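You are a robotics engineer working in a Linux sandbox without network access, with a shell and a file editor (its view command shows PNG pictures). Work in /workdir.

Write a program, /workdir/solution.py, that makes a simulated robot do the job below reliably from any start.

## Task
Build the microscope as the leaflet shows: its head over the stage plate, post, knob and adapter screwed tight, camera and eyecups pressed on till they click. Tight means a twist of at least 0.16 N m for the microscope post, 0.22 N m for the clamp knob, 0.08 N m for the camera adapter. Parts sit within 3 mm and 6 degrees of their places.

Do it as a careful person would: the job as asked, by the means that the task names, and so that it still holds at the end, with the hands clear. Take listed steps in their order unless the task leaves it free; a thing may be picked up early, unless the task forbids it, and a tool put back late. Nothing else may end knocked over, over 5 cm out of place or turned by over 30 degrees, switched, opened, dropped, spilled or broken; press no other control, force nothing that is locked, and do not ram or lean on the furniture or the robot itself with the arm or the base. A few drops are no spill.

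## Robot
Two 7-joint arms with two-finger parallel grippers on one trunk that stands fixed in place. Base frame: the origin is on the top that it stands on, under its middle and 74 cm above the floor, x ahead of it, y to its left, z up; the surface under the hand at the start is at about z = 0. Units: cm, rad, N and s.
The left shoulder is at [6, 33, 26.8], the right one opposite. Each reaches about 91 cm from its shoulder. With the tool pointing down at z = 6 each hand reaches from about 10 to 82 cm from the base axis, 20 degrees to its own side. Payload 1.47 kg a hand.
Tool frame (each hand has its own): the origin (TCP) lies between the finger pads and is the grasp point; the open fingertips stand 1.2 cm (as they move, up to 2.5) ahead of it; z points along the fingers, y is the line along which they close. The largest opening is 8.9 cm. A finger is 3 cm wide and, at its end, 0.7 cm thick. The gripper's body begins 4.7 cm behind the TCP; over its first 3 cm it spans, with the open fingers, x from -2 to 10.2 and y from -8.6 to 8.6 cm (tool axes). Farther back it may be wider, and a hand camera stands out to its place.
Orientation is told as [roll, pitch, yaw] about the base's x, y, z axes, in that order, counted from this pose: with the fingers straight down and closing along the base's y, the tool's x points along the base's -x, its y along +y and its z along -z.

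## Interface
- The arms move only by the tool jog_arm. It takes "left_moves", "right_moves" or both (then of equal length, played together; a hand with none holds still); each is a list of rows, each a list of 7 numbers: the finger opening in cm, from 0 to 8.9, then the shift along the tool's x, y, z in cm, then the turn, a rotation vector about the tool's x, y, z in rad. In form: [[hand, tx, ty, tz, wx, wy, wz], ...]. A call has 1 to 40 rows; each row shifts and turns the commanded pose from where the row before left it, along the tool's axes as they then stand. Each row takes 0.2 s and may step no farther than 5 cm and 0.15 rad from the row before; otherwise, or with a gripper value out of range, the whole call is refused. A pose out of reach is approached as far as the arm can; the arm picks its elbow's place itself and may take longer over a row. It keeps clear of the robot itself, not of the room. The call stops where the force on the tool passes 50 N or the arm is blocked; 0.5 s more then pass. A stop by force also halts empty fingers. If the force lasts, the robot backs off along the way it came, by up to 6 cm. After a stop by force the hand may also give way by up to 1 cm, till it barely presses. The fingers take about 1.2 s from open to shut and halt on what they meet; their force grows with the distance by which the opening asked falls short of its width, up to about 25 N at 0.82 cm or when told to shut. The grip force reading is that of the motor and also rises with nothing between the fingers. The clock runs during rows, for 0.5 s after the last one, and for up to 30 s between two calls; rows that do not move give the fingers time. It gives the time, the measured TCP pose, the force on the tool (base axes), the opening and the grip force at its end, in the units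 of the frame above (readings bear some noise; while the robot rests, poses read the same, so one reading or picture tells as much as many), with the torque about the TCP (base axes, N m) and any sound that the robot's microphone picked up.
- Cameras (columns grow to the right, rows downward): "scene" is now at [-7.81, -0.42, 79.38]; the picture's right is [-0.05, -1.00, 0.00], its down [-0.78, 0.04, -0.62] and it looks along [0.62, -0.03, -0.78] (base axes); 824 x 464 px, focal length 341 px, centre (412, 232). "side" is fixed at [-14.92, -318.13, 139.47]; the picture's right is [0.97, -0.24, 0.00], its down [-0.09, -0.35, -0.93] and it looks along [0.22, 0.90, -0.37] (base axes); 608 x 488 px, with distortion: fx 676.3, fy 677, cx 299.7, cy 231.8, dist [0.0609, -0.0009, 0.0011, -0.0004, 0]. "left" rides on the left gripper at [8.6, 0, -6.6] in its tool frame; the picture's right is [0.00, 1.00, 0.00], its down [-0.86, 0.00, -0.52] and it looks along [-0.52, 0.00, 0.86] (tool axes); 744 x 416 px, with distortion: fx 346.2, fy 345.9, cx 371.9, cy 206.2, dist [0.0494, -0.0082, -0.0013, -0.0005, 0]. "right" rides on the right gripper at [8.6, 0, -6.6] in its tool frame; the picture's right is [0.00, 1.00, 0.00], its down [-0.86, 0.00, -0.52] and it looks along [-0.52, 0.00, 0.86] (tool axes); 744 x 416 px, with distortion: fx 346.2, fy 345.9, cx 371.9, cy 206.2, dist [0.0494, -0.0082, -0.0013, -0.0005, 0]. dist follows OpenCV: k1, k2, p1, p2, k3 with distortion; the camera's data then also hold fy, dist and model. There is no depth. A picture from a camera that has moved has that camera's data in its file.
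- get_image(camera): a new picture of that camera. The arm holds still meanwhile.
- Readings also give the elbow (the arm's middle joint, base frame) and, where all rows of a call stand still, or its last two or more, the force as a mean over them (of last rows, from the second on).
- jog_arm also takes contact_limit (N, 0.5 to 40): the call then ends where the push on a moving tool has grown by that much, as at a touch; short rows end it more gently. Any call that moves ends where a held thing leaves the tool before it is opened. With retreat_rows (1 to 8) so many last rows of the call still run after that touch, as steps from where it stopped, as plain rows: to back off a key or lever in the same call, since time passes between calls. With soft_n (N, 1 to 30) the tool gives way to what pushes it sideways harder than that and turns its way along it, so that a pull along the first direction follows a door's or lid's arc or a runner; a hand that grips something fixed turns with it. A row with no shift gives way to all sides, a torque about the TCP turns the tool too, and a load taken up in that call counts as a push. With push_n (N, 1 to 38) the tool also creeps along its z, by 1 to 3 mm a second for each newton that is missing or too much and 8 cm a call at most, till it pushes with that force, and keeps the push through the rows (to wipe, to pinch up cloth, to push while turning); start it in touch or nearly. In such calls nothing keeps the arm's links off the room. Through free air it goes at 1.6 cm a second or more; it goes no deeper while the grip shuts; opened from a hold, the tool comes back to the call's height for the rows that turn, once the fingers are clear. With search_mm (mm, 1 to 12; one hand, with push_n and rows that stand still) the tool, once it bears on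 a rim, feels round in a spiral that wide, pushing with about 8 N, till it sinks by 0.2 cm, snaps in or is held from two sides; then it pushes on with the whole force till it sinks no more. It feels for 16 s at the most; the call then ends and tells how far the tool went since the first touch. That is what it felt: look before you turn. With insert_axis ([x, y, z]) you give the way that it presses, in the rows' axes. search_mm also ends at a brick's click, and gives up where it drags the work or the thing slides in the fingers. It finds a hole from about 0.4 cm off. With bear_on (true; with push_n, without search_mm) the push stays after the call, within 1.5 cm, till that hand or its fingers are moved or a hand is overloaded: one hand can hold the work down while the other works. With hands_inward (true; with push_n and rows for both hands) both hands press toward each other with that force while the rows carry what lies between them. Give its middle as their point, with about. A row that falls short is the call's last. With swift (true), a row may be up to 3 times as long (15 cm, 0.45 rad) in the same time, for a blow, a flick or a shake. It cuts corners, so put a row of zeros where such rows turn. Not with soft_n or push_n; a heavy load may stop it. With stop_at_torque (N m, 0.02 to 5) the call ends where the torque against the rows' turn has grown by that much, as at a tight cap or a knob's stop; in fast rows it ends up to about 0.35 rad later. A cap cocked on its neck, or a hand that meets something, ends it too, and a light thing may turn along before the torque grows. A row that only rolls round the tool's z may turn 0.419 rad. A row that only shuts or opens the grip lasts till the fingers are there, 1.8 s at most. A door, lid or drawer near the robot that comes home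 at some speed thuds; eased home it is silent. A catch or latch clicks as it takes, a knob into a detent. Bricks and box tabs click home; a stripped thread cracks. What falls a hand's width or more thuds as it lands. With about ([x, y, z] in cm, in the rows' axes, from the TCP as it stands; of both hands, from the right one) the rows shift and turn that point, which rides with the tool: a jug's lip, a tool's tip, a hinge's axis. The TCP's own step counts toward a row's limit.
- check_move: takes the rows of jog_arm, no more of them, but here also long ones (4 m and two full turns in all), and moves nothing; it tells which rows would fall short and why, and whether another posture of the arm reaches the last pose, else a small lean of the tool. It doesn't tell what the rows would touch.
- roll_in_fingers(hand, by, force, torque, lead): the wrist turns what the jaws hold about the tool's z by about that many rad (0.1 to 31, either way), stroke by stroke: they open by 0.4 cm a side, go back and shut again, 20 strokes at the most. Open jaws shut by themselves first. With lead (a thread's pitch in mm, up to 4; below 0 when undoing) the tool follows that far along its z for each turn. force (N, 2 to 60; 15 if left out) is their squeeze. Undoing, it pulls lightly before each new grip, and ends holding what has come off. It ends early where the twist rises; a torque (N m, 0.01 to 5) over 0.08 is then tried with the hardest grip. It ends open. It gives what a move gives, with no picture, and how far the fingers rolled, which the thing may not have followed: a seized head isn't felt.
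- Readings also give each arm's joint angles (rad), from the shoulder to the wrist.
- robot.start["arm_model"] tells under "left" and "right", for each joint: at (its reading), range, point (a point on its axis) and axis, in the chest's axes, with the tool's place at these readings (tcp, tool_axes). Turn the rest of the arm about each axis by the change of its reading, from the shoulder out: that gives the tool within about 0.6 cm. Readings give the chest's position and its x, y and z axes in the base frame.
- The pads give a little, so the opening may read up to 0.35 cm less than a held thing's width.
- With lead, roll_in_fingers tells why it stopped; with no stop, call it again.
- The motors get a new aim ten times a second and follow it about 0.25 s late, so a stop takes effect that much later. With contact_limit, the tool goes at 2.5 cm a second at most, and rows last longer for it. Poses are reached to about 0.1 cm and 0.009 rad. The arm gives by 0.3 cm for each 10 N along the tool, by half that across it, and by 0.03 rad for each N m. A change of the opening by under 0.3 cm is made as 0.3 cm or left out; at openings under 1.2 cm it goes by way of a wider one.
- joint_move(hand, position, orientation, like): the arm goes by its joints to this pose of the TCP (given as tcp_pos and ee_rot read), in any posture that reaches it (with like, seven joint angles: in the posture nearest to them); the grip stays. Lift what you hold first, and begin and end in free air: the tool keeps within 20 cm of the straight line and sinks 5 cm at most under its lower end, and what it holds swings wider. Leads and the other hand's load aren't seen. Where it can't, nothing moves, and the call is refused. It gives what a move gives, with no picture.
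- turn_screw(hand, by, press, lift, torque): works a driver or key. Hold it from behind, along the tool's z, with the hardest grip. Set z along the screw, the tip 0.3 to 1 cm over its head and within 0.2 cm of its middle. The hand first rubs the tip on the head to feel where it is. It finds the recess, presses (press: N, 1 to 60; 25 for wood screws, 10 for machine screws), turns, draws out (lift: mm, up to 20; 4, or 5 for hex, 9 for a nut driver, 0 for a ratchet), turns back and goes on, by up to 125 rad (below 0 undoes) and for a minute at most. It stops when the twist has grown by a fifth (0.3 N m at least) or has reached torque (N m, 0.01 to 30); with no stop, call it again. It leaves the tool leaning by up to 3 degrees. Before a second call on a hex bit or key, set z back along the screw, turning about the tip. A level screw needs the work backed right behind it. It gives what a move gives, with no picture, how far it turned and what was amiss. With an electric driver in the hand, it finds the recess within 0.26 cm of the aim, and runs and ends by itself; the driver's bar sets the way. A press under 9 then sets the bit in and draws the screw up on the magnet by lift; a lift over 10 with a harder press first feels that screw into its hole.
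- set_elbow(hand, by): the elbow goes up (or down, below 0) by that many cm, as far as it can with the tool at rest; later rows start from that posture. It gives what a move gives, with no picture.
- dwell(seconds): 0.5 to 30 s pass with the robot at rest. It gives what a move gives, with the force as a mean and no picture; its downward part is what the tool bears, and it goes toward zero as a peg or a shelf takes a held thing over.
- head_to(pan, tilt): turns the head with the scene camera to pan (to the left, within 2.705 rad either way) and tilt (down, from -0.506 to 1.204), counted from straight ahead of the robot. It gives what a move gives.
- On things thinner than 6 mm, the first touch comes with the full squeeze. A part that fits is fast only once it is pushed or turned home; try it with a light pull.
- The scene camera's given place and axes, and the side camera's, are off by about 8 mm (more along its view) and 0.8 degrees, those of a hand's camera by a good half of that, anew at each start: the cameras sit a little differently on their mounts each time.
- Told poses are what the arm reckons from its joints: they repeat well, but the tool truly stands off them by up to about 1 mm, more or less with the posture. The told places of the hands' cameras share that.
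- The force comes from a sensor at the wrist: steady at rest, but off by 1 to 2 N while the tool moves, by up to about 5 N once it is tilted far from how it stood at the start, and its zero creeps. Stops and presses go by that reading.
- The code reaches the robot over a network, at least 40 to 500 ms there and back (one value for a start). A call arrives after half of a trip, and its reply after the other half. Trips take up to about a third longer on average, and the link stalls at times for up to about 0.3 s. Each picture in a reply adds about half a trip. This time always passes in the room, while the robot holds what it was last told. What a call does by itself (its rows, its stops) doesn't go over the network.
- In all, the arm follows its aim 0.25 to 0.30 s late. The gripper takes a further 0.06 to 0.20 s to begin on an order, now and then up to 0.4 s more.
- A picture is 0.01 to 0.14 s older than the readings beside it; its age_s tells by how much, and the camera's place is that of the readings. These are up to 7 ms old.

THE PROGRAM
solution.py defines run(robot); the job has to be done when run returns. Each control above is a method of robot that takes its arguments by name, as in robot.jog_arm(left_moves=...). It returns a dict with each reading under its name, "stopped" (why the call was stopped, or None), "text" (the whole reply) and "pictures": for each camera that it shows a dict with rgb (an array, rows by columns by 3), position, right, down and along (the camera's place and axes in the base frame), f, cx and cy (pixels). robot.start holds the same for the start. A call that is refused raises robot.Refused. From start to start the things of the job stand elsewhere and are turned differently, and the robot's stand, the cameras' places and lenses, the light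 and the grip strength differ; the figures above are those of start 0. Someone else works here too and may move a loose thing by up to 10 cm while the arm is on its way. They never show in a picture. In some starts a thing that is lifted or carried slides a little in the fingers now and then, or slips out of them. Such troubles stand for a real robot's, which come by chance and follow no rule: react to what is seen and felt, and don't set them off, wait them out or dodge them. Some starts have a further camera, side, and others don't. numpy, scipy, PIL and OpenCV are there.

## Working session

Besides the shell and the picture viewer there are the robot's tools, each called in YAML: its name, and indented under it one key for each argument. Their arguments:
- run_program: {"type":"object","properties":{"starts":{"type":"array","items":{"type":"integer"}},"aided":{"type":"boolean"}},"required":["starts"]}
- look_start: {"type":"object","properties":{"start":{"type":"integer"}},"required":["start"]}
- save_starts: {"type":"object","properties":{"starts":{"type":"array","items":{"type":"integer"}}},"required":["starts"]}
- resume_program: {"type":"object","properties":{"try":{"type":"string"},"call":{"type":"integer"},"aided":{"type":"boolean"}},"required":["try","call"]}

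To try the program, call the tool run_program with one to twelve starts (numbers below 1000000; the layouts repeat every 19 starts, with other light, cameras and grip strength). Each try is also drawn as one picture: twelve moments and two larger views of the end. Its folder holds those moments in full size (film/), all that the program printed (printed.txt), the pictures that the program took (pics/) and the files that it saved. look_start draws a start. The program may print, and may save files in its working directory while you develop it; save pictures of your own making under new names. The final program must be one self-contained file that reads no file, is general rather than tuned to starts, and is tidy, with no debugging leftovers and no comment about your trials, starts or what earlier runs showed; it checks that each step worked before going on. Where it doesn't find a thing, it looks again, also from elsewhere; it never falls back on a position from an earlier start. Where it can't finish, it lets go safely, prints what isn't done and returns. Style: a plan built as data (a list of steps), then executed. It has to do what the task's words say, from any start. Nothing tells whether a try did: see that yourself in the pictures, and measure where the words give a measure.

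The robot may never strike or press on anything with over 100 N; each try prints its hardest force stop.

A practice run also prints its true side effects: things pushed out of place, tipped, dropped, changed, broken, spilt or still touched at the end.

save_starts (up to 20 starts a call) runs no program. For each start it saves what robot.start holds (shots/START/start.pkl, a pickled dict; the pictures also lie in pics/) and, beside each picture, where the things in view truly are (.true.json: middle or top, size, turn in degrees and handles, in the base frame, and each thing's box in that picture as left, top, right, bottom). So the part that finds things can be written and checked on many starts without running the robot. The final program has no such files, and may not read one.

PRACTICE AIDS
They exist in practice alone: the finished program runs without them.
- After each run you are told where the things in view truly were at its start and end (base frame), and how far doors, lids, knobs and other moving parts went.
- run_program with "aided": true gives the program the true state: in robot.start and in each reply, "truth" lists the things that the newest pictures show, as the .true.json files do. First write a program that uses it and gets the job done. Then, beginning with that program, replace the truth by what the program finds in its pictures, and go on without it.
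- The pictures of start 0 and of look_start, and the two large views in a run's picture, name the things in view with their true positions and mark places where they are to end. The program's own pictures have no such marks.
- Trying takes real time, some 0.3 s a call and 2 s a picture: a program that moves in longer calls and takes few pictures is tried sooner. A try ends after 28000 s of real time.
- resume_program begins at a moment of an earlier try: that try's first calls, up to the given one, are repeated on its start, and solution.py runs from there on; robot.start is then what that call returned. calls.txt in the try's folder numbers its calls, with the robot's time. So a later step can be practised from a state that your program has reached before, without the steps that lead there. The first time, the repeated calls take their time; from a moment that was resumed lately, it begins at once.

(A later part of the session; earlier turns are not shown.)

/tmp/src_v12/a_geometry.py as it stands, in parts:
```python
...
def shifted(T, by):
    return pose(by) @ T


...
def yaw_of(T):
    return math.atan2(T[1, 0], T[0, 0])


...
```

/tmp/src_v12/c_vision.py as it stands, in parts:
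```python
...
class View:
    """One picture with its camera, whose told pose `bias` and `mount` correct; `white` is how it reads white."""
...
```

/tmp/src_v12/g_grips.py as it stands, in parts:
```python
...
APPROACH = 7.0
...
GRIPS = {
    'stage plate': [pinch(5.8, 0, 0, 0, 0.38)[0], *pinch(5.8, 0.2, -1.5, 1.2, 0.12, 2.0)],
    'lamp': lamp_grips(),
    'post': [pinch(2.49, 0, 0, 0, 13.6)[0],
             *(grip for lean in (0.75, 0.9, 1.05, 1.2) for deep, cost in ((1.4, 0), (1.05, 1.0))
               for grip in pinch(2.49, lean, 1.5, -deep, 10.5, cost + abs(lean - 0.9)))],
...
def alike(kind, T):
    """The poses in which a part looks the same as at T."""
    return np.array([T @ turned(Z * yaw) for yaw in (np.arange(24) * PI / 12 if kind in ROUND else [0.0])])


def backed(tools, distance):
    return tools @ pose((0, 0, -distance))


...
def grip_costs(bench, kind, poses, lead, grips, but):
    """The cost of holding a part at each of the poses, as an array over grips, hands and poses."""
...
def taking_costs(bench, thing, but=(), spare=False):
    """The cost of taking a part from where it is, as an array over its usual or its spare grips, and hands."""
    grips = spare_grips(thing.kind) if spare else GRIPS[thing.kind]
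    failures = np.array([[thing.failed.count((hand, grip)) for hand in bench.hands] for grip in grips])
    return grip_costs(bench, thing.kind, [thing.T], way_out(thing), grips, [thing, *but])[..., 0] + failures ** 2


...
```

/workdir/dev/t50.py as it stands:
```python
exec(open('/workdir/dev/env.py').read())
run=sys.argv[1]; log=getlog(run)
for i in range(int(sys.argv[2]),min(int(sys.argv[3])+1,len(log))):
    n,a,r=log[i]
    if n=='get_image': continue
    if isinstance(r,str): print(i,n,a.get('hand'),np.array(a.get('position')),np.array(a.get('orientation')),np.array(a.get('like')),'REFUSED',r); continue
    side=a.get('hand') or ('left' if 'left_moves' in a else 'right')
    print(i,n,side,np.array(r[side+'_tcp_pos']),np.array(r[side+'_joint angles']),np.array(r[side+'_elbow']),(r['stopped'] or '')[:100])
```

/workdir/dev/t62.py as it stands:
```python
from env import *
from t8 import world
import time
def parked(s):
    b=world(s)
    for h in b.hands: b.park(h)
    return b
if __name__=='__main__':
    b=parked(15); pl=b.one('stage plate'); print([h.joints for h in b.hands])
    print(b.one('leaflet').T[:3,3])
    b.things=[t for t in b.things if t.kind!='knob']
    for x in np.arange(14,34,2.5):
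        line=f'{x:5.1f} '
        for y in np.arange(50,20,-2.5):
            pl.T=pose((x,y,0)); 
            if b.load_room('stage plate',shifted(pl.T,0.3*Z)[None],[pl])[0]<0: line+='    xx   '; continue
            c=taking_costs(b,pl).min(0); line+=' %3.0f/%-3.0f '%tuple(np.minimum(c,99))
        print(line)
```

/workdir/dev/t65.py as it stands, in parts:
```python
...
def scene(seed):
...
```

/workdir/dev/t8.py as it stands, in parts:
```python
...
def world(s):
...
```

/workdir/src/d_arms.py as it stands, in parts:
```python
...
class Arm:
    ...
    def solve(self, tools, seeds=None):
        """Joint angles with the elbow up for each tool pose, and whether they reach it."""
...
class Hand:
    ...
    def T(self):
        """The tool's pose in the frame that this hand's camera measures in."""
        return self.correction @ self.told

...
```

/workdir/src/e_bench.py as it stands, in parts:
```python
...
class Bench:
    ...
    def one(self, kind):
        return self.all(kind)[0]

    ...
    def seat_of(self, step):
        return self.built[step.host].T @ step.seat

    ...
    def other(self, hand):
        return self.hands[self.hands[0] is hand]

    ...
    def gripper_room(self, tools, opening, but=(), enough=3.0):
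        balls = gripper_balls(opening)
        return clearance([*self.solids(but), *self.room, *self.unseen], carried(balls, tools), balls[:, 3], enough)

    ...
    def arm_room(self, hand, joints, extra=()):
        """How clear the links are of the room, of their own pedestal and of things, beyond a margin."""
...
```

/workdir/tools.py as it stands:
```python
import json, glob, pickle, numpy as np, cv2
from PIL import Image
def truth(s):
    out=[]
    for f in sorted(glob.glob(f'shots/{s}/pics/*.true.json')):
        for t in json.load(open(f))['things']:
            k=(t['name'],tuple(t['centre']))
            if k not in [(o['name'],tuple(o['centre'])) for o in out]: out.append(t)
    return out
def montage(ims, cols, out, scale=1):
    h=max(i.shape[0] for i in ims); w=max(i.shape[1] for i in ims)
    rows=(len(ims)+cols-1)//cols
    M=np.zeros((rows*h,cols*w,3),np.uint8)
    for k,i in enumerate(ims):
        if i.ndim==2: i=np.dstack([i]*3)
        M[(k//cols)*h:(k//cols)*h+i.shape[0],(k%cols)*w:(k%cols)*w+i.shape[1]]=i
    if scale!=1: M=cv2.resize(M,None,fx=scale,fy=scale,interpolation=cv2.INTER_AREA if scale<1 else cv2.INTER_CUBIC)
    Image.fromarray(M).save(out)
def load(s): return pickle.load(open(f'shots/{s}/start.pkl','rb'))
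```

```bash
cd /workdir && cat > dev/t66.py <<'E'
from t65 import *
lay,bench,step,th=scene(135); goal=bench.seat_of(step); lead=goal[:3,2]*step.lead
print(bench.one('leaflet').T[:3,3],yaw_of(bench.one('leaflet').T),goal[:3,3])
print('taking',taking_costs(bench,th).T)
print('leaving',grip_costs(bench,th.kind,[goal],lead,GRIPS[th.kind],[th])[...,0].T)
g=GRIPS[th.kind][0]; tools=alike(th.kind,goal)@g.T
for h in bench.hands:
  for nm,tt in (('at',tools),('back',backed(tools,APPROACH)),('lead',shifted(tools,lead))):
    q,ok=h.arm.solve(tt); print(h.side,nm,ok.sum(),q[3],bench.arm_room(h,q).max(),bench.arm_room(h,q,bench.other(h).berth).max())
print(bench.gripper_room(tools,g.width,[th]))
E
python3 dev/t66.py; cat /tmp/a.txt /tmp/b.txt | awk '{print $(NF-1)}' | grep -c 's[0-9]'
```

```text
[19.17  8.91  0.  ] 0.194847807126529 [52.01  1.89 19.89]
taking [[inf inf inf inf inf inf inf]
 [inf inf inf inf inf inf inf]]
leaving [[ inf  inf  inf  inf  inf  inf  inf]
 [0.22 0.99 1.17 1.24 1.26 1.6  1.53]]
left at 23 [ 0.59  0.29  0.    1.67 -0.    1.18 -1.77] -0.35054635770243614 -0.35054635770243614
left back 23 [ 0.59  0.27  0.    1.5  -0.    1.38 -1.77] -0.35054635770243614 -0.35054635770243614
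left lead 23 [ 0.59  0.27  0.    1.56 -0.    1.31 -1.77] -0.35054635770243436 -0.35054635770243436
right at 22 [0.65 0.36 0.   1.56 0.   1.21 3.01] 5.0 5.0
right back 22 [ 0.65  0.36  0.    1.38 -0.    1.41  3.01] 5.0 5.0
right lead 22 [ 0.65  0.35  0.    1.44 -0.    1.35  3.01] 5.0 5.0
[0.57 0.57 0.46 0.29 0.24 0.3  0.47 0.3  0.24 0.29 0.46 0.57 0.57 0.57 0.46 0.29 0.24 0.3  0.47 0.3  0.24 0.29 0.46 0.57]
9
```

```bash
cd /workdir && cat build.py | head -40; cat > dev/fold.py <<'E'
_taking=taking_costs
def taking_costs(bench,thing,but=(),spare=False):
    c=_taking(bench,thing,but,spare)
    if thing.kind=='stage plate' and thing.T[0,3]<30: c[:,1]=np.inf
    return c
PLAN=PLAN[:1]
E
python3 build.py fold rec
```

```text
import sys,glob,re
parts=[open(f).read().strip('\n') for f in sorted(glob.glob('/workdir/src/*.py'))]
if sys.argv[1:]:
    parts+=[open('/workdir/dev/'+a+'.py').read().strip('\n') for a in sys.argv[1:]]
text='\n\n\n'.join(parts)+'\n'
if not sys.argv[1:]:
    text=re.sub(r'^ +(note|rep|checkpoint)\(.*\)\n','',text,flags=re.M)
open('/workdir/solution.py','w').write(text)
compile(text,'solution.py','exec')
```

run_program:
  starts: [148]
  aided: true

```text
start 148: the program ran to its end; ended at 193 s after 100 calls; force stops 0; side effects: none; picture: runs/050_start148/film.png
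truly, at the start (base frame, cm): stage plate middle [24.8, 35.3, 0.4], turned -130.0 degrees; spot lamp middle [65.4, -6.8, 0.8], turned -157.0 degrees; spot lamp middle [28.3, -25.5, 0.8], turned -26.0 degrees; spacer sleeve middle [52.0, -13.5, 6.2], turned -1.0 degrees; focus arm middle [40.9, -13.5, 3.7], turned 90.0 degrees; microscope head middle [40.2, -24.2, 6.6], turned 90.0 degrees; eyepiece middle [36.5, 21.5, 3.2], turned 90.0 degrees; eyepiece middle [43.0, 21.5, 3.2], turned 90.0 degrees; microscope post middle [46.3, 15.2, 2.4], turned 90.0 degrees; clamp knob middle [38.7, 36.7, 1.0], turned 136.0 degrees; eyecup middle [49.7, 21.5, 1.5], turned 90.0 degrees; eyecup middle [56.5, 21.5, 1.5], turned 90.0 degrees; camera adapter middle [61.9, 27.2, 2.4], turned -56.0 degrees; microscope camera middle [64.1, 17.6, 1.9], turned -9.0 degrees; microscope base middle [46.5, 2.0, 2.2], turned 90.0 degrees; work tray middle [46.5, 2.0, 1.1], turned 90.0 degrees
truly, at the end (base frame, cm): stage plate middle [47.1, 2.0, 2.7], turned -145.0 degrees; spot lamp middle [65.4, -6.8, 0.8], turned -157.0 degrees; spot lamp middle [28.3, -25.5, 0.8], turned -26.0 degrees; spacer sleeve middle [52.0, -13.5, 6.2], turned -1.0 degrees; focus arm middle [40.9, -13.5, 3.7], turned 90.0 degrees; microscope head middle [40.2, -24.2, 6.6], turned 90.0 degrees; eyepiece middle [36.5, 21.5, 3.2], turned 90.0 degrees; eyepiece middle [43.0, 21.5, 3.2], turned 90.0 degrees; microscope post middle [46.3, 15.2, 2.4], turned 90.0 degrees; clamp knob middle [38.7, 36.7, 1.0], turned 136.0 degrees; eyecup middle [49.7, 21.5, 1.5], turned 90.0 degrees; eyecup middle [56.5, 21.5, 1.5], turned 90.0 degrees; camera adapter middle [61.8, 27.2, 2.4], turned -57.0 degrees; microscope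 camera middle [64.1, 17.6, 1.9], turned -9.0 degrees
The microscope is built.
cpu 23
```

```bash
cd /workdir && python3 build.py rec; sed -n '17,$p' runs/050_start148/notes.txt | cut -c1-150; python3 dev/t50.py 50_148 46 75 | cut -c1-220
```

```text
[45] == stage plate t 79.40
[45] leg stage plate 21.58 left 3 10.00 [49.83 44.    0.4 ] False
[53] refit stage plate [-0.06 -0.12 -0.05] up [ 0.03 -0.02  1.  ] 0.79
[53] leg stage plate 22.37 left 3 10.00 [49.83 44.    0.4 ] False
[57] there stage plate [-0.02 -0.05  0.  ] 0.73
[57] refit stage plate [-0.02 -0.04  0.  ] up [ 0.03 -0.01  1.  ] 0.75
[59] descent  [ 0.   -0.04 -0.01] [ 0.   0.7 -0.4]
[60] there stage plate [-0.01  0.04  0.  ] 0.53
[61] width 5.78 5.80 [-0.4  0.2  6.2] 26.9
[62] lifted None 5.78 [ 0.   0.6 -0.8]
[63] load fits 0.68 [0.69 0.69 0.69 0.69 0.43]
[63] load stage plate [0.07 0.01 0.11] [-0.   -0.02  0.  ] sight 0.17 0.68
[66] load fits 0.68 [0.68 0.68 0.68 0.66 0.48]
[66] load stage plate [ 0. -0.  0.] [-0. -0. -0.] sight 0.18 0.68
[69] put down [ 0.07 -0.01 -0.31] [-0.3  0.6  2.4]
[71] leg stage plate 1.50 left 0 0.00 [47.19  2.01  2.3 ] True
[75] refit stage plate [ 0.04  0.01 -0.35] up [ 0.03 -0.01  1.  ] 0.76
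[75] leg stage plate 2.00 left 0 0.00 [47.19  2.01  2.3 ] True
[77] there stage plate [-0.01 -0.01 -0.01] 0.71
[77] refit stage plate [-0.   -0.01  0.01] up [-0.04 -0.    1.  ] 0.74
[79] descent  [-0.05  0.04 -0.01] [0.5 0.1 0.2]
[80] there stage plate [ 0.02 -0.   -0.02] 0.61
[81] width 5.74 5.80 [ 0.6 -0.1  0.1] 27.1
[82] lifted None 5.74 [ 0.6 -0.3 -0.3]
[83] load fits 0.71 [0.71 0.71 0.71 0.71 0.71]
[83] load stage plate [0.02 0.01 0.03] [-0.   -0.02  0.  ] sight 0.05 0.71
[86] load fits 0.63 [0.64 0.63 0.63 0.63 0.63]
[86] load stage plate [0.02 0.01 0.02] [ 0.  0. -0.] sight 0.07 0.63
[87] == stage plate hover t 168.20
[88] load fits 0.53 [0.54 0.54 0.53 0.47 0.34]
[88] load stage plate [-0. -0. -0.] [ 0.  0. -0.] sight 0.05 0.53
[88] sight [-0.05 -0.02  0.02] 0.66
[88] sight [-0.06 -0.02  0.02] 0.66
[89] above  [ 0.01 -0.04  0.71] [ 0.4 -0.2 -0.4] 5.74 
[91] press  [-0.02 -0.04  0.04] [-1.3  1.3  3.6] 5.74 
[92] rub  [ 0.05 -0.    0.02] [0.6 0.5 1. ] 5.74 
[98] microscope [[-0.02 -0.    0.04 -0.11  0.06  0.02]] 0.64
[98] seated stage plate [-0.01 -0.05 -0.05] [ 0.13 -0.33 -0.  ] 0.62
46 joint_move right [ 46.34 -37.54  33.94] [-0.09 -0.2  -0.03  1.93  0.01  1.47 -2.49] [  5.31 -33.1   56.6 ] 
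47 joint_move right [ 33.03 -49.97  42.03] [-0.56 -0.48 -0.    1.94  0.    1.68 -2.13] [ -1.59 -28.32  55.2 ] 
48 joint_move left [38.56 35.9  28.79] [ 0.65 -0.53 -0.56  2.25 -0.3   1.46 -0.96] [-0.89 41.8  54.41] 
49 joint_move left [30.52 35.42 11.82] [ 0.47 -0.49 -0.57  2.75 -0.29  1.07  0.16] [-1.6  40.1  54.71] 
51 joint_move left [27.48 35.8  12.76] [ 0.36 -0.72 -0.58  2.85 -0.3   1.13 -0.95] [-7.9  41.39 51.79] 
52 joint_move left [24.89 35.36 13.11] [ 0.26 -0.94 -0.61  2.95 -0.31  1.2  -2.05] [-13.58  41.28  47.61] 
54 jog_arm left [24.9  35.36 13.12] [ 0.26 -0.94 -0.6   2.95 -0.31  1.2  -2.05] [-13.58  41.28  47.61] 
55 joint_move left [25.95 35.47 11.28] [ 0.36 -0.67 -0.6   2.87 -0.28  1.14 -0.97] [-6.81 41.03 52.48] 
56 joint_move left [27.08 35.4   9.  ] [ 0.44 -0.4  -0.56  2.79 -0.24  1.09  0.1 ] [ 0.61 38.59 55.48] 
58 jog_arm left [25.71 35.3   5.68] [ 0.44 -0.33 -0.58  2.86 -0.24  0.95  0.1 ] [ 2.49 37.79 56.  ] 
59 jog_arm left [24.44 35.3   2.41] [ 0.45 -0.22 -0.59  2.92 -0.23  0.79  0.08] [ 5.3  36.61 56.29] 
61 jog_arm left [24.54 35.31  2.56] [ 0.44 -0.23 -0.59  2.92 -0.23  0.79  0.09] [ 5.09 36.71 56.31] 
62 jog_arm left [24.45 35.32  7.42] [ 0.39 -0.45 -0.53  2.88 -0.28  1.04  0.13] [-1.01 38.71 55.2 ] 
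64 joint_move left [36.98 40.56  9.33] [ 0.46 -0.02 -0.62  2.46 -0.15  1.05 -0.27] [10.7 34.1 56.2] 
65 joint_move left [49.63 44.12  7.95] [ 0.37  0.41 -0.55  2.02 -0.04  1.05 -0.68] [21.69 29.89 51.9 ] 
67 jog_arm left [49.5  44.18  3.52] [ 0.33  0.5  -0.52  2.04  0.01  0.96 -0.69] [23.89 29.58 50.3 ] 
68 jog_arm left [49.56 44.1   2.67] [ 0.33  0.52 -0.51  2.04  0.01  0.93 -0.69] [24.31 29.39 49.98] 
69 jog_arm left [49.59 44.13  2.6 ] [ 0.33  0.52 -0.51  2.04  0.01  0.93 -0.69] [24.38 29.4  49.89] 
70 jog_arm left [49.56 44.12  2.48] [ 0.33  0.52 -0.51  2.04  0.01  0.93 -0.69] [24.38 29.4  49.89] 
71 jog_arm left [51.72 42.81  9.06] [ 0.35  0.44 -0.52  1.93 -0.03  1.11 -0.66] [22.51 29.69 51.39] 
72 joint_move left [54.4  41.32 11.87] [ 0.43  0.4  -0.6   1.91  0.09  1.08 -0.73] [21.1  29.31 52.2 ] 
74 joint_move left [48.34 41.43 12.76] [ 0.32  0.01 -0.51  2.35 -0.02  0.77 -2.27] [11.41 33.91 56.09] 
```

```bash
cd /workdir && python3 - <<'E'
from PIL import Image
import glob
fs=['start0/pics/000_side.png','runs/050_start148/pics/000_side.png']+sorted(glob.glob('runs/047*/pics/000_side.png'))[1:3]
ims=[Image.open(f).convert('RGB').resize((760,610)) for f in fs]
W=Image.new('RGB',(1520,1220))
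for i,m in enumerate(ims): W.paste(m,((i%2)*760,(i//2)*610))
W.save('/tmp/m.png'); print(fs)
E
```

```text
['start0/pics/000_side.png', 'runs/050_start148/pics/000_side.png', 'runs/047_start149/pics/000_side.png', 'runs/047_start150/pics/000_side.png']
```

View /tmp/m.png

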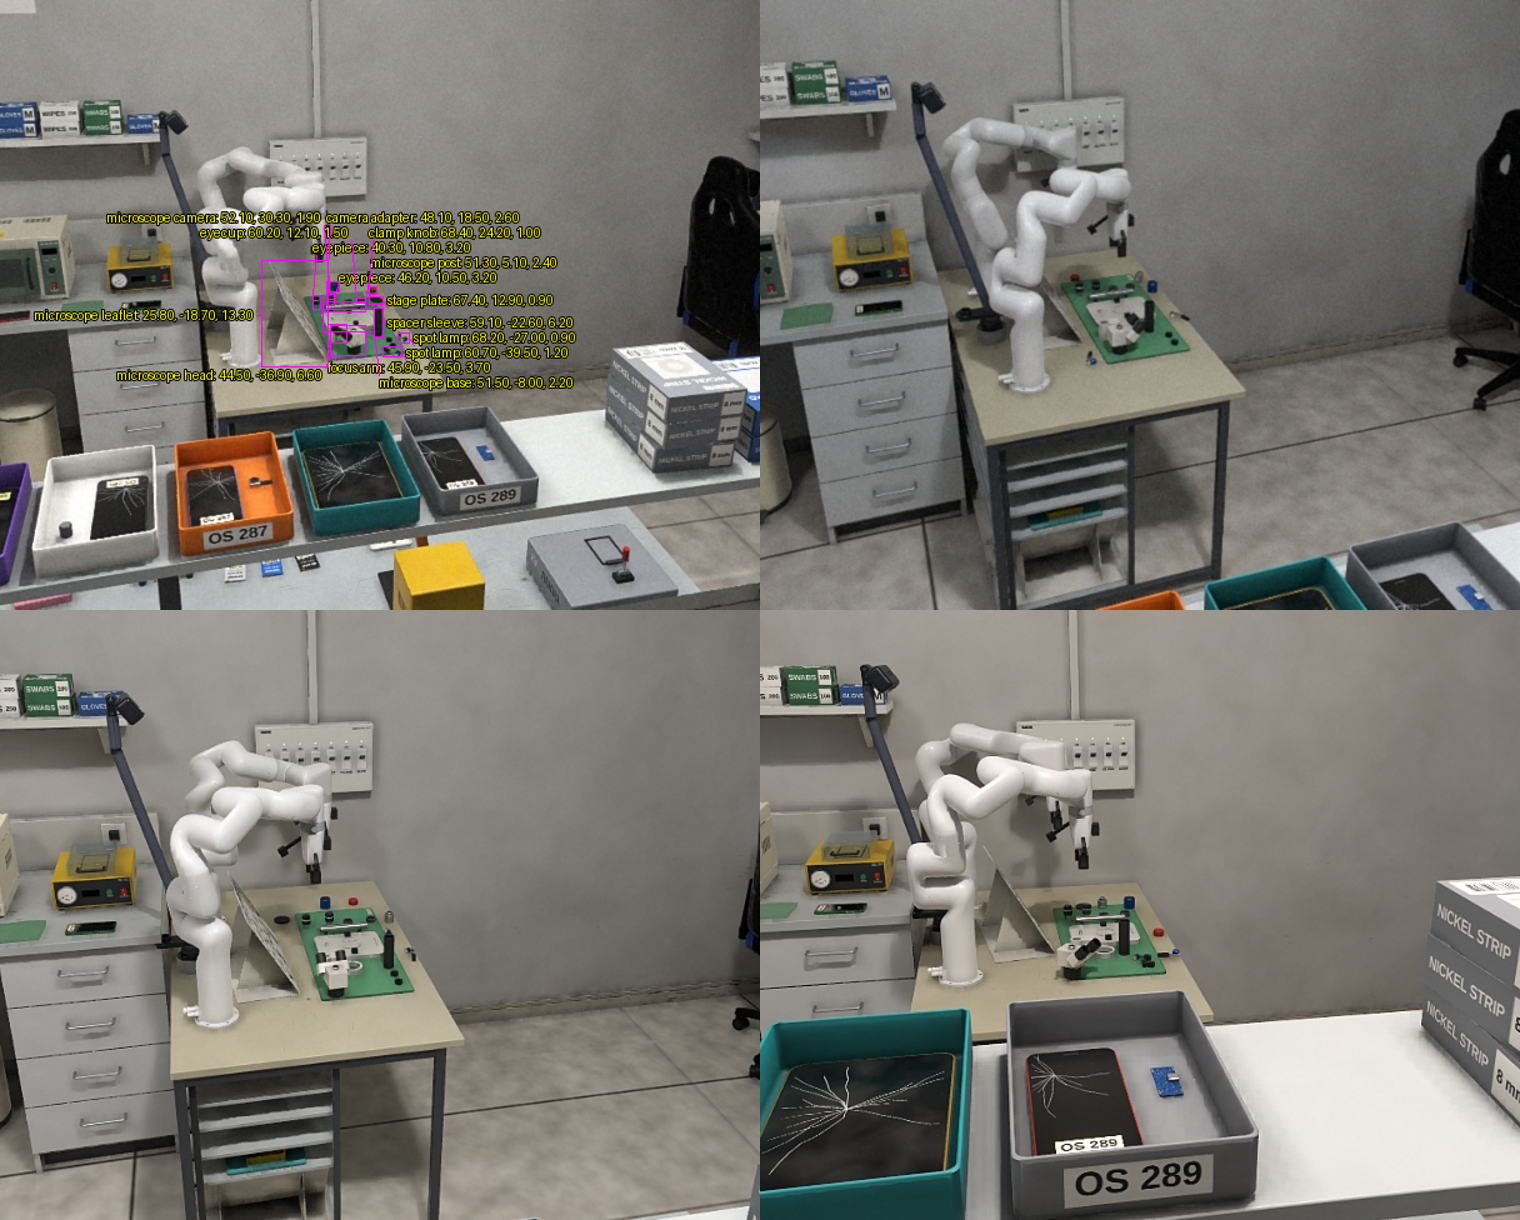

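```bash
cd /workdir && cat > dev/t67.py <<'E'
from env import *
from t8 import world
import json
tiles=[]
for s in (1001,1003,1005,1008,1009,1011,1013,1015,1016,1017,148,0,1,2,3,4,5,6):
    st=load(s)
    if 'side' not in st['pictures']: continue
    p=st['pictures']['side']; v=View(p); m=world(s%19).one('mat').T[:3,3]
    im=p['rgb'].copy(); k=4
    def px(P):
        d=np.array(P,float)+m*(1,1,0)-p['position']; return np.array([p['cx']+p['f']*(d@p['right'])/(d@p['along']),p['cy']+p['f']*(d@p['down'])/(d@p['along'])])
    c=px((-65,50,45)).astype(int); lo=np.clip(c-(60,62),0,(608-120,488-125))
    t=cv2.resize(im[lo[1]:lo[1]+125,lo[0]:lo[0]+120],None,fx=k,fy=k,interpolation=cv2.INTER_CUBIC)
    def line(a,b,col): cv2.line(t,tuple(((px(a)-lo)*k).astype(int)),tuple(((px(b)-lo)*k).astype(int)),col,1)
    for x in (-80,-70,-60,-50): line((x,59,0),(x,59,80),(255,0,0))
    for z in (0,20,40,60,80): line((-80,59,z),(-50,59,z),(255,0,0)); line((-60,59,z),(-60,39,z),(0,0,255))
    tiles.append(t); print(s,np.round(p['position']),m.round())
    if len(tiles)==6: break
Image.fromarray(np.vstack([np.hstack(tiles[:3]),np.hstack(tiles[3:])])).save('/tmp/m.png')
E
python3 dev/t67.py
```

```text
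1001 [   9. -252.  121.] [52. -8.  0.]
1003 [ -61. -271.  144.] [47.  2.  0.]
1005 [  -5. -268.  141.] [52. -8.  0.]
1008 [  36. -216.   97.] [52. 12. -0.]
1009 [  10. -289.  136.] [52.  2. -0.]
1011 [ -80. -330.  152.] [51.  2.  0.]
```

View /tmp/m.png

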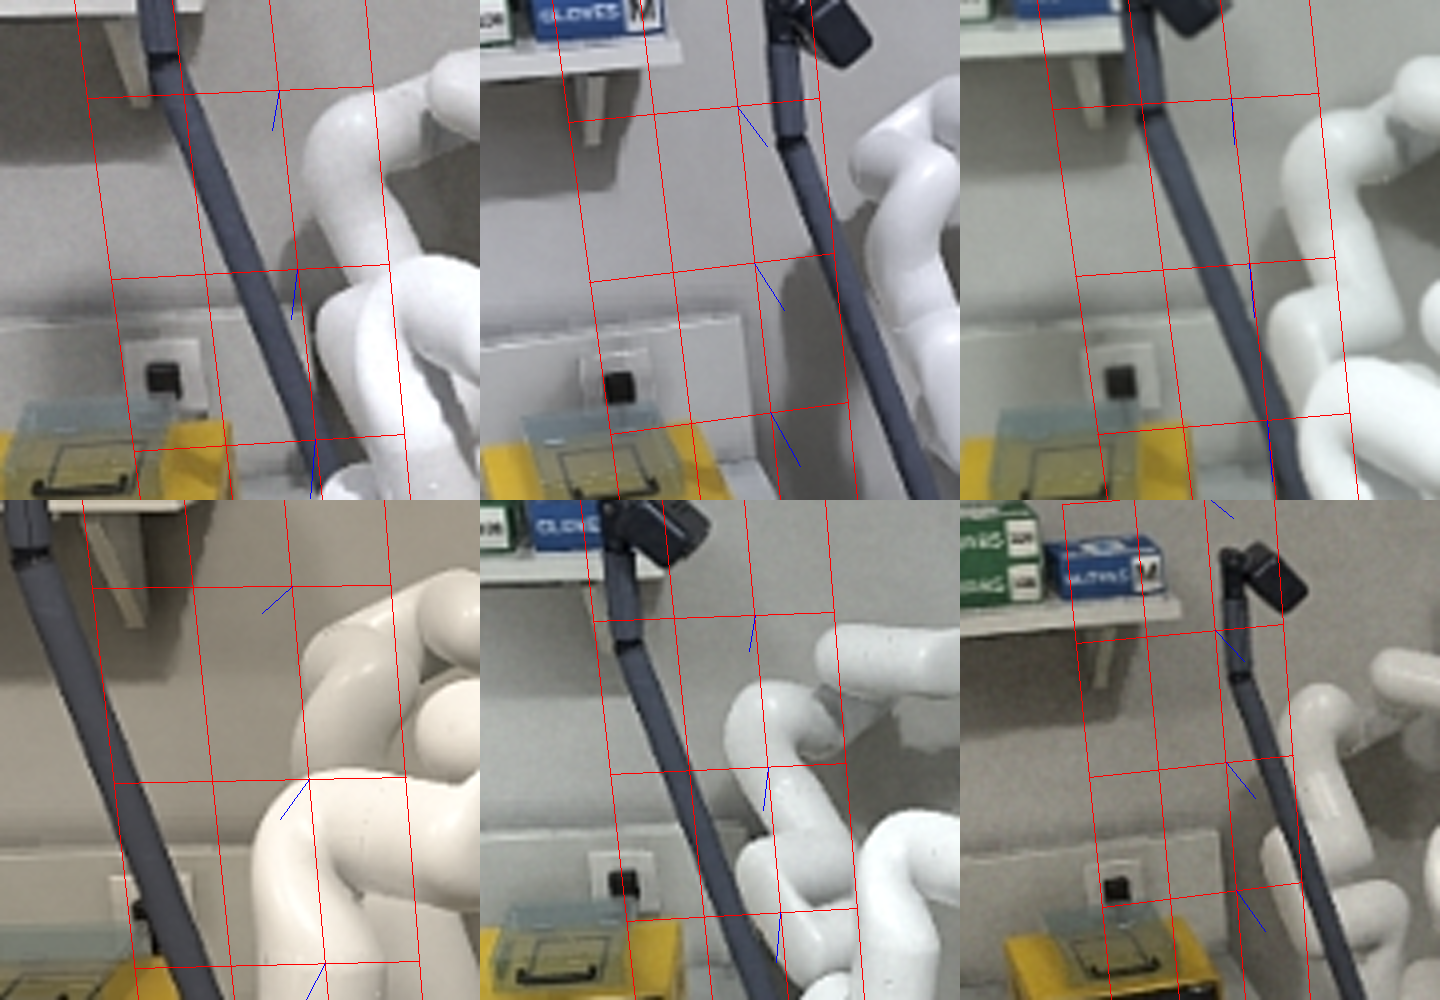

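run_program:
  starts: [148,155,161,162,163,168]
  aided: true

```text
start 148: the program ran to its end; ended at 1709 s after 734 calls; force stops 0; side effects: none; picture: runs/051_start148/film.png
truly, at the start (base frame, cm): stage plate middle [24.8, 35.3, 0.4], turned -130.0 degrees; spot lamp middle [65.4, -6.8, 0.8], turned -157.0 degrees; spot lamp middle [28.3, -25.5, 0.8], turned -26.0 degrees; spacer sleeve middle [52.0, -13.5, 6.2], turned -1.0 degrees; focus arm middle [40.9, -13.5, 3.7], turned 90.0 degrees; microscope head middle [40.2, -24.2, 6.6], turned 90.0 degrees; eyepiece middle [36.5, 21.5, 3.2], turned 90.0 degrees; eyepiece middle [43.0, 21.5, 3.2], turned 90.0 degrees; microscope post middle [46.3, 15.2, 2.4], turned 90.0 degrees; clamp knob middle [38.7, 36.7, 1.0], turned 136.0 degrees; eyecup middle [49.7, 21.5, 1.5], turned 90.0 degrees; eyecup middle [56.5, 21.5, 1.5], turned 90.0 degrees; camera adapter middle [61.9, 27.2, 2.4], turned -56.0 degrees; microscope camera middle [64.1, 17.6, 1.9], turned -9.0 degrees; microscope base middle [46.5, 2.0, 2.2], turned 90.0 degrees; work tray middle [46.5, 2.0, 1.1], turned 90.0 degrees
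truly, at the end (base frame, cm): stage plate middle [46.9, 1.9, 2.7], turned -121.0 degrees; spot lamp middle [47.0, 6.9, 6.1], turned -90.0 degrees; spot lamp middle [46.9, -3.0, 6.1], turned 90.0 degrees; spacer sleeve middle [38.5, 2.0, 7.8], turned 61.0 degrees; focus arm middle [43.4, 1.9, 16.3], turned 89.0 degrees; microscope head middle [49.1, 1.8, 17.0], turned 90.0 degrees; eyepiece middle [54.2, -1.2, 22.3], turned -139.0 degrees; eyepiece middle [54.2, 4.9, 22.3], turned 48.0 degrees; microscope post middle [38.5, 2.0, 11.4], turned 164.0 degrees; clamp knob middle [38.5, 2.0, 20.2], turned 143.0 degrees; eyecup middle [56.1, -1.2, 24.2], turned 116.0 degrees; eyecup middle [56.1, 5.0, 24.2], turned 93.0 degrees; camera adapter middle [46.8, 1.8, 21.8], turned -45.0 degrees; microscope camera middle [46.9, 1.8, 24.8], turned -61.0 degrees
Setback with the stage plate: the right hand finds no way with the stage plate.
The microscope is built.
cpu 214

start 155: the program ran to its end; ended at 1704 s after 733 calls; force stops 0; side effects: none; picture: runs/051_start155/film.png
truly, at the start (base frame, cm): stage plate middle [29.9, 30.9, 0.4], turned 142.0 degrees; spot lamp middle [54.2, -29.8, 1.6], turned 82.0 degrees; spot lamp middle [70.1, -20.8, 0.8], turned 1.0 degrees; spacer sleeve middle [61.2, -14.5, 6.2], turned 48.0 degrees; focus arm middle [45.9, -13.5, 3.7], turned 90.0 degrees; microscope head middle [41.7, -26.6, 6.6], turned 4.0 degrees; eyepiece middle [41.5, 21.5, 3.2], turned 90.0 degrees; eyepiece middle [48.0, 21.5, 3.2], turned 90.0 degrees; microscope post middle [51.3, 15.1, 2.4], turned 90.0 degrees; clamp knob middle [70.4, 19.9, 1.0], turned 26.0 degrees; eyecup middle [53.3, 21.5, 1.5], turned 86.0 degrees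; eyecup middle [61.5, 21.5, 1.5], turned 90.0 degrees; camera adapter middle [47.0, 38.3, 1.9], turned -86.0 degrees; microscope camera middle [70.3, -2.3, 1.9], turned -92.0 degrees; microscope base middle [51.5, 2.0, 2.2], turned 90.0 degrees; work tray middle [51.5, 2.0, 1.1], turned 90.0 degrees
truly, at the end (base frame, cm): stage plate middle [51.9, 2.0, 2.7], turned 115.0 degrees; spot lamp middle [52.0, -2.9, 6.1], turned 90.0 degrees; spot lamp middle [52.0, 7.0, 6.1], turned -90.0 degrees; spacer sleeve middle [43.6, 2.0, 7.8], turned 104.0 degrees; focus arm middle [48.4, 2.0, 16.3], turned 90.0 degrees; microscope head middle [54.1, 2.0, 17.0], turned 89.0 degrees; eyepiece middle [59.2, -1.1, 22.3], turned -157.0 degrees; eyepiece middle [59.3, 5.0, 22.3], turned 148.0 degrees; microscope post middle [43.6, 2.0, 11.4], turned 151.0 degrees; clamp knob middle [43.6, 2.0, 20.2], turned -29.0 degrees; eyecup middle [61.1, -1.1, 24.2], turned 103.0 degrees; eyecup middle [61.1, 5.0, 24.2], turned 91.0 degrees; camera adapter middle [51.9, 2.0, 21.8], turned -72.0 degrees; microscope camera middle [51.9, 2.0, 24.8], turned -103.0 degrees
Setback with the stage plate: the left hand finds no way with the stage plate.
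The microscope is built.
cpu 200

start 161: the program ran to its end; ended at 1411 s after 659 calls; force stops 0; side effects: none; picture: runs/051_start161/film.png
truly, at the start (base frame, cm): stage plate middle [33.1, 35.9, 0.8], turned -29.0 degrees; spot lamp middle [62.3, -3.3, 1.2], turned 87.0 degrees; spot lamp middle [62.2, -24.5, 1.3], turned -37.0 degrees; spacer sleeve middle [56.3, -15.8, 6.2], turned 87.0 degrees; focus arm middle [40.9, -13.5, 3.7], turned 90.0 degrees; microscope head middle [40.2, -24.2, 6.6], turned 90.0 degrees; eyepiece middle [36.5, 21.5, 3.2], turned 90.0 degrees; eyepiece middle [42.7, 20.2, 3.2], turned -42.0 degrees; microscope post middle [46.2, 15.2, 2.4], turned 90.0 degrees; clamp knob middle [64.9, 7.5, 1.0], turned 138.0 degrees; eyecup middle [49.7, 21.5, 1.5], turned 90.0 degrees; eyecup middle [56.5, 21.5, 1.5], turned 90.0 degrees; camera adapter middle [54.6, 40.2, 1.9], turned 163.0 degrees; microscope camera middle [37.3, 26.9, 2.6], turned 17.0 degrees; microscope leaflet middle [19.6, -5.6, 13.3], turned 89.0 degrees; microscope base middle [46.5, 2.0, 2.2], turned 90.0 degrees
truly, at the end (base frame, cm): stage plate middle [47.0, 1.9, 2.7], turned -153.0 degrees; spot lamp middle [47.0, 6.9, 6.1], turned -90.0 degrees; spot lamp middle [47.0, -3.0, 6.1], turned 90.0 degrees; spacer sleeve middle [38.6, 1.9, 7.8], turned 101.0 degrees; focus arm middle [43.5, 2.0, 16.3], turned 90.0 degrees; microscope head middle [49.2, 2.0, 17.0], turned 90.0 degrees; eyepiece middle [54.3, -1.1, 22.3], turned 160.0 degrees; eyepiece middle [54.3, 5.1, 22.3], turned 82.0 degrees; microscope post middle [38.6, 1.9, 11.4], turned 65.0 degrees; clamp knob middle [38.6, 1.9, 20.2], turned 102.0 degrees; eyecup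 middle [56.2, -1.2, 24.2], turned 114.0 degrees; eyecup middle [56.2, 5.0, 24.2], turned 90.0 degrees; camera adapter middle [46.9, 2.0, 21.8], turned -138.0 degrees; microscope camera middle [47.0, 2.0, 24.8], turned 31.0 degrees
Setback with the right lamp: the right hand finds no way with the lamp.
The microscope is built.
cpu 235

start 162: the program ran to its end; ended at 1572 s after 711 calls; force stops 0; side effects: none; picture: runs/051_start162/film.png
truly, at the start (base frame, cm): stage plate middle [35.6, 31.1, 0.9], turned -60.0 degrees; spot lamp middle [57.4, -28.9, 1.4], turned 161.0 degrees; spot lamp middle [67.3, -30.4, 1.2], turned 64.0 degrees; spacer sleeve middle [58.7, -11.9, 6.2], turned -166.0 degrees; focus arm middle [45.9, -13.5, 3.7], turned 90.0 degrees; microscope head middle [43.5, -25.0, 6.6], turned -168.0 degrees; eyepiece middle [41.5, 21.5, 3.2], turned 90.0 degrees; eyepiece middle [48.0, 21.5, 3.2], turned 90.0 degrees; microscope post middle [51.3, 15.1, 2.4], turned 90.0 degrees; clamp knob middle [68.3, 11.0, 1.0], turned -57.0 degrees; eyecup middle [54.7, 21.5, 1.5], turned 90.0 degrees; eyecup middle [61.5, 21.5, 1.5], turned 90.0 degrees; camera adapter middle [68.8, 3.1, 1.9], turned 107.0 degrees; microscope camera middle [52.3, 34.9, 2.4], turned -150.0 degrees; microscope leaflet middle [19.9, -3.6, 13.3], turned 81.0 degrees; microscope base middle [51.5, 2.0, 2.2], turned 90.0 degrees
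truly, at the end (base frame, cm): stage plate middle [52.0, 2.0, 2.7], turned -98.0 degrees; spot lamp middle [52.1, 6.9, 6.1], turned -90.0 degrees; spot lamp middle [52.1, -3.0, 6.1], turned 90.0 degrees; spacer sleeve middle [43.6, 2.0, 7.8], turned -122.0 degrees; focus arm middle [48.5, 2.0, 16.3], turned 91.0 degrees; microscope head middle [54.2, 2.1, 17.0], turned 90.0 degrees; eyepiece middle [59.3, -1.0, 22.3], turned -155.0 degrees; eyepiece middle [59.3, 5.2, 22.3], turned 139.0 degrees; microscope post middle [43.6, 2.0, 11.4], turned -117.0 degrees; clamp knob middle [43.6, 2.0, 20.2], turned -128.0 degrees; eyecup middle [61.2, -1.0, 24.2], turned 103.0 degrees; eyecup middle [61.2, 5.2, 24.2], turned 91.0 degrees; camera adapter middle [52.0, 2.1, 21.8], turned 107.0 degrees; microscope camera middle [52.0, 2.1, 24.8], turned 95.0 degrees
Setback with the stage plate: the stage plate has slipped.
The microscope is built.
cpu 215

start 163: the program ran to its end; ended at 1402 s after 537 calls; force stops 0; side effects: none; picture: runs/051_start163/film.png
truly, at the start (base frame, cm): stage plate middle [32.5, 24.2, 0.4], turned -92.0 degrees; spot lamp middle [66.2, -12.0, 1.3], turned -138.0 degrees; spot lamp middle [67.5, -16.1, 1.4], turned -159.0 degrees; spacer sleeve middle [57.8, -11.1, 6.2], turned -18.0 degrees; focus arm middle [45.9, -13.5, 3.7], turned 90.0 degrees; microscope head middle [45.5, -25.4, 6.6], turned 174.0 degrees; eyepiece middle [41.5, 21.5, 3.2], turned 90.0 degrees; eyepiece middle [48.0, 21.5, 3.2], turned 90.0 degrees; microscope post middle [51.3, 15.2, 2.4], turned 90.0 degrees; clamp knob middle [61.3, 34.7, 1.5], turned 13.0 degrees; eyecup middle [54.7, 21.5, 1.5], turned 90.0 degrees; eyecup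 middle [60.5, 20.1, 1.5], turned -88.0 degrees; camera adapter middle [66.9, 12.1, 2.4], turned -60.0 degrees; microscope camera middle [50.0, 35.6, 2.3], turned -63.0 degrees; microscope leaflet middle [19.9, -3.5, 13.3], turned 79.0 degrees; microscope base middle [51.5, 2.0, 2.2], turned 90.0 degrees
truly, at the end (base frame, cm): stage plate middle [52.1, 2.0, 2.7], turned -129.0 degrees; spot lamp middle [52.1, 7.0, 6.1], turned -90.0 degrees; spot lamp middle [52.1, -2.9, 6.1], turned 90.0 degrees; spacer sleeve middle [43.7, 2.1, 7.8], turned -64.0 degrees; focus arm middle [48.6, 2.0, 16.3], turned 90.0 degrees; microscope head middle [54.3, 2.1, 17.0], turned 89.0 degrees; eyepiece middle [41.5, 21.5, 3.2], turned 90.0 degrees; eyepiece middle [48.0, 21.5, 3.2], turned 90.0 degrees; microscope post middle [43.7, 2.1, 11.4], turned -122.0 degrees; clamp knob middle [43.7, 2.1, 20.2], turned -136.0 degrees; eyecup middle [54.7, 21.5, 1.5], turned 90.0 degrees; eyecup middle [60.5, 20.1, 1.5], turned -88.0 degrees; camera adapter middle [66.8, 12.0, 2.5], turned -60.0 degrees; microscope camera middle [50.1, 35.4, 2.3], turned -71.0 degrees
Setback with the camera adapter: the fingers find no way to it.
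Setback with the camera adapter: the fingers missed the adapter.
Setback with the camera adapter: the fingers find no way to it.
Setback with the camera adapter: the fingers find no way to it.
Given up on the camera adapter: the fingers find no way to it.
Not done: camera adapter, camera, left eyepiece, right eyepiece, head straight, left eyecup, right eyecup, head straight at the end.
cpu 257

start 168: the program ran to its end; ended at 1528 s after 698 calls; force stops 0; side effects: none; picture: runs/051_start168/film.png
truly, at the start (base frame, cm): stage plate middle [32.0, 29.9, 0.4], turned -40.0 degrees; spot lamp middle [70.5, -6.2, 0.8], turned 166.0 degrees; spot lamp middle [66.1, 9.0, 1.5], turned 137.0 degrees; spacer sleeve middle [61.5, -13.5, 6.2], turned 90.0 degrees; focus arm middle [45.9, -13.5, 3.7], turned 90.0 degrees; microscope head middle [41.6, -25.5, 6.6], turned -175.0 degrees; eyepiece middle [39.6, 20.9, 3.2], turned 82.0 degrees; eyepiece middle [48.0, 21.5, 3.2], turned 90.0 degrees; microscope post middle [51.3, 15.1, 2.4], turned 90.0 degrees; clamp knob middle [60.3, 40.2, 1.0], turned 92.0 degrees; eyecup middle [54.7, 21.5, 1.5], turned 90.0 degrees; eyecup middle [63.2, 22.0, 1.5], turned 59.0 degrees; camera adapter middle [70.1, 22.1, 1.9], turned -15.0 degrees; microscope camera middle [49.3, 38.8, 1.9], turned -163.0 degrees; microscope base middle [51.5, 2.0, 2.2], turned 90.0 degrees; work tray middle [51.5, 2.0, 1.1], turned 90.0 degrees
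truly, at the end (base frame, cm): stage plate middle [52.0, 2.0, 2.7], turned -69.0 degrees; spot lamp middle [52.0, -3.0, 6.1], turned 90.0 degrees; spot lamp middle [52.0, 6.9, 6.1], turned -90.0 degrees; spacer sleeve middle [43.6, 1.9, 7.8], turned 119.0 degrees; focus arm middle [48.5, 1.9, 16.3], turned 89.0 degrees; microscope head middle [54.2, 1.9, 17.0], turned 90.0 degrees; eyepiece middle [59.3, -1.2, 22.3], turned -168.0 degrees; eyepiece middle [59.3, 5.0, 22.3], turned 146.0 degrees; microscope post middle [43.6, 1.9, 11.4], turned -154.0 degrees; clamp knob middle [43.6, 1.9, 20.2], turned 35.0 degrees; eyecup middle [61.1, 5.0, 24.2], turned 81.0 degrees; eyecup middle [61.2, -1.2, 24.2], turned 38.0 degrees; camera adapter middle [51.9, 1.9, 21.8], turned -15.0 degrees; microscope camera middle [51.9, 1.9, 24.8], turned 116.0 degrees
Setback with the post: the fingers missed the post.
The microscope is built.
cpu 211
```

```bash
cd /workdir && python3 build.py >/dev/null; sed -n '/== camera adapter t/,$p' runs/051_start163/notes.txt | cut -c1-170; for r in 148 155 161; do echo "--- $r"; grep -B8 -A6 "TROUBLE" runs/051_start$r/notes.txt | cut -c1-150; done
```

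```text
[512] == camera adapter t 1322.50
[512] leg adapter inf
[517] refit adapter [ 0.39 -0.03  0.01] up [-0.69 -0.1  -0.72] 0.29
[517] seek adapter [[ -0.07  -1.     0.03] /  [ 10.93 -32.43   1.45]] 0.28
[517] leg adapter inf
[517] TROUBLE the fingers find no way to it None ['', '']
[517] leg adapter inf
[521] refit adapter [-0.09 -0.27  0.06] up [-0.64 -0.09 -0.76] 0.23
[521] seek adapter [[ -0.43   0.83  -0.34] /  [ 12.07 -34.77   2.36]] 0.21
[521] leg adapter 20.92 right 7 10.00 [ 49.8  -24.62   2.8 ] False
[524] there adapter [0.12 0.17 0.02] 0.21
[524] refit adapter [-0.02  0.09 -0.06] up [-0.59  0.23 -0.77] 0.17
[526] descent stopped in row 8 (ri [ 0.16  0.   -0.13] [1.4 0.6 1.4]
[527] there adapter [-0.01 -0.04 -0.04] 0.06
[528] TROUBLE the fingers missed the adapter None ['', '']
[528] leg adapter 20.92 right 7 10.00 [ 49.8  -24.62   2.8 ] False
[532] refit adapter [-0.21 -0.05 -0.12] up [-0.57  0.21 -0.79] 0.27
[532] seek adapter [[ -0.6    0.7   -0.38] /  [ 12.45 -34.95   2.44]] 0.29
[532] leg adapter inf
[532] TROUBLE the fingers find no way to it None ['', '']
[532] leg adapter inf
[536] refit adapter [-0.05 -0.11  0.02] up [-0.53  0.22 -0.82] 0.31
[536] seek adapter [[ -0.59   0.7   -0.41] /  [ 12.44 -35.13   2.53]] 0.28
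[536] leg adapter inf
[536] TROUBLE the fingers find no way to it None ['', '']
--- 148
[46] found lamp [68.13 -9.82  0.53] 0.62
[46] found lamp [ 28.96 -21.5    0.65] 0.63
[46] found eyecup [49.69 21.5   0.85] 0.44
[46] found eyecup [56.45 21.48  0.88] 0.42
[46] == stage plate t 83.20
[46] leg stage plate 8.69 right 2 2.00 [ 56.86 -41.54   0.  ] False
[54] refit stage plate [-0.14 -0.   -0.18] up [ 0.01 -0.01  1.  ] 0.72
[54] leg stage plate 10.33 right 2 2.00 [ 56.86 -41.54   0.  ] False
[56] TROUBLE the right hand finds no way with the stage plate None ['', '']
[56] leg stage plate 10.46 right 1 2.00 [ 56.86 -41.54   0.  ] False
[61] refit stage plate [-0.02  0.02 -0.02] up [ 0.02 -0.01  1.  ] 0.75
[61] leg stage plate 10.72 right 1 2.00 [ 56.86 -41.54   0.  ] False
[65] there stage plate [ 0.18 -0.14  0.06] 0.63
[65] refit stage plate [ 0.18 -0.12  0.11] up [0.01 0.02 1.  ] 0.66
[67] descent  [ 0.05  0.01 -0.02] [-0.1  0.   0.1]
--- 155
[86] there stage plate [-0.02  0.05  0.01] 0.60
[86] refit stage plate [-0.02  0.04  0.  ] up [-0.01  0.01  1.  ] 0.65
[88] descent  [-0.02 -0.03  0.04] [-0.3  0.4  0.2]
[89] there stage plate [-0.04  0.04  0.05] 0.47
[90] width 5.77 5.80 [-0.2  0.2  0.2] 27.2
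[91] lifted None 5.77 [ 0.1  0.4 -0.3]
[92] load fits 0.63 [0.63 0.63 0.63 0.62 0.62]
[92] load stage plate [-0.07 -0.01 -0.1 ] [ 0.01  0.   -0.  ] sight -0.06 0.63
[92] TROUBLE the left hand finds no way with the stage plate None ['', '']
[95] load fits 0.62 [0.63 0.62 0.62 0.62 0.62]
[95] load stage plate [-0.    0.01 -0.  ] [0. 0. 0.] sight -0.07 0.62
[98] put down [ 0.12  0.03 -0.37] [0.2 0.7 0.7]
[100] leg stage plate 2.16 left 0 0.00 [52.06  1.99  2.3 ] True
[104] refit stage plate [ 0.22 -0.02 -0.41] up [-0.02  0.03  1.  ] 0.69
[104] leg stage plate 2.26 left 0 0.00 [52.06  1.99  2.3 ] True
--- 161
[173] there lamp [-0.06  0.02 -0.01] 0.55
[173] refit lamp [-0.08 -0.   -0.08] up [0.04 1.   0.07] 0.57
[175] descent  [-0.04 -0.02 -0.  ] [ 0.3 -2.1  2. ]
[176] there lamp [ 0.02 -0.03 -0.  ] 0.39
[177] width 1.20 1.17 [ 0.3 -1.8  2.3] 27.4
[178] lifted None 1.20 [ 0.7 -1.7  1.5]
[179] load fits 0.40 [0.52 0.52 0.18 0.14 0.12]
[179] load lamp [-0.07  0.02 -0.09] [-0.   -0.04  0.01] sight -0.15 0.52
[179] TROUBLE the right hand finds no way with the lamp None ['', '']
[185] load fits 0.45 [0.46 0.46 0.2  0.16 0.15]
[185] load lamp [-0.   -0.   -0.01] [-0.  0.  0.] sight -0.19 0.45
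[188] put down [-0.01  0.06 -0.36] [-0.9  1.7  2.9]
[190] leg lamp 3.35 right 6 0.00 [47.07 -4.5   2.38] True
[196] refit lamp [ 0.04  0.08 -0.42] up [0.07 1.   0.03] 0.59
[196] leg lamp 4.27 right 6 0.00 [47.07 -4.5   2.38] True
```

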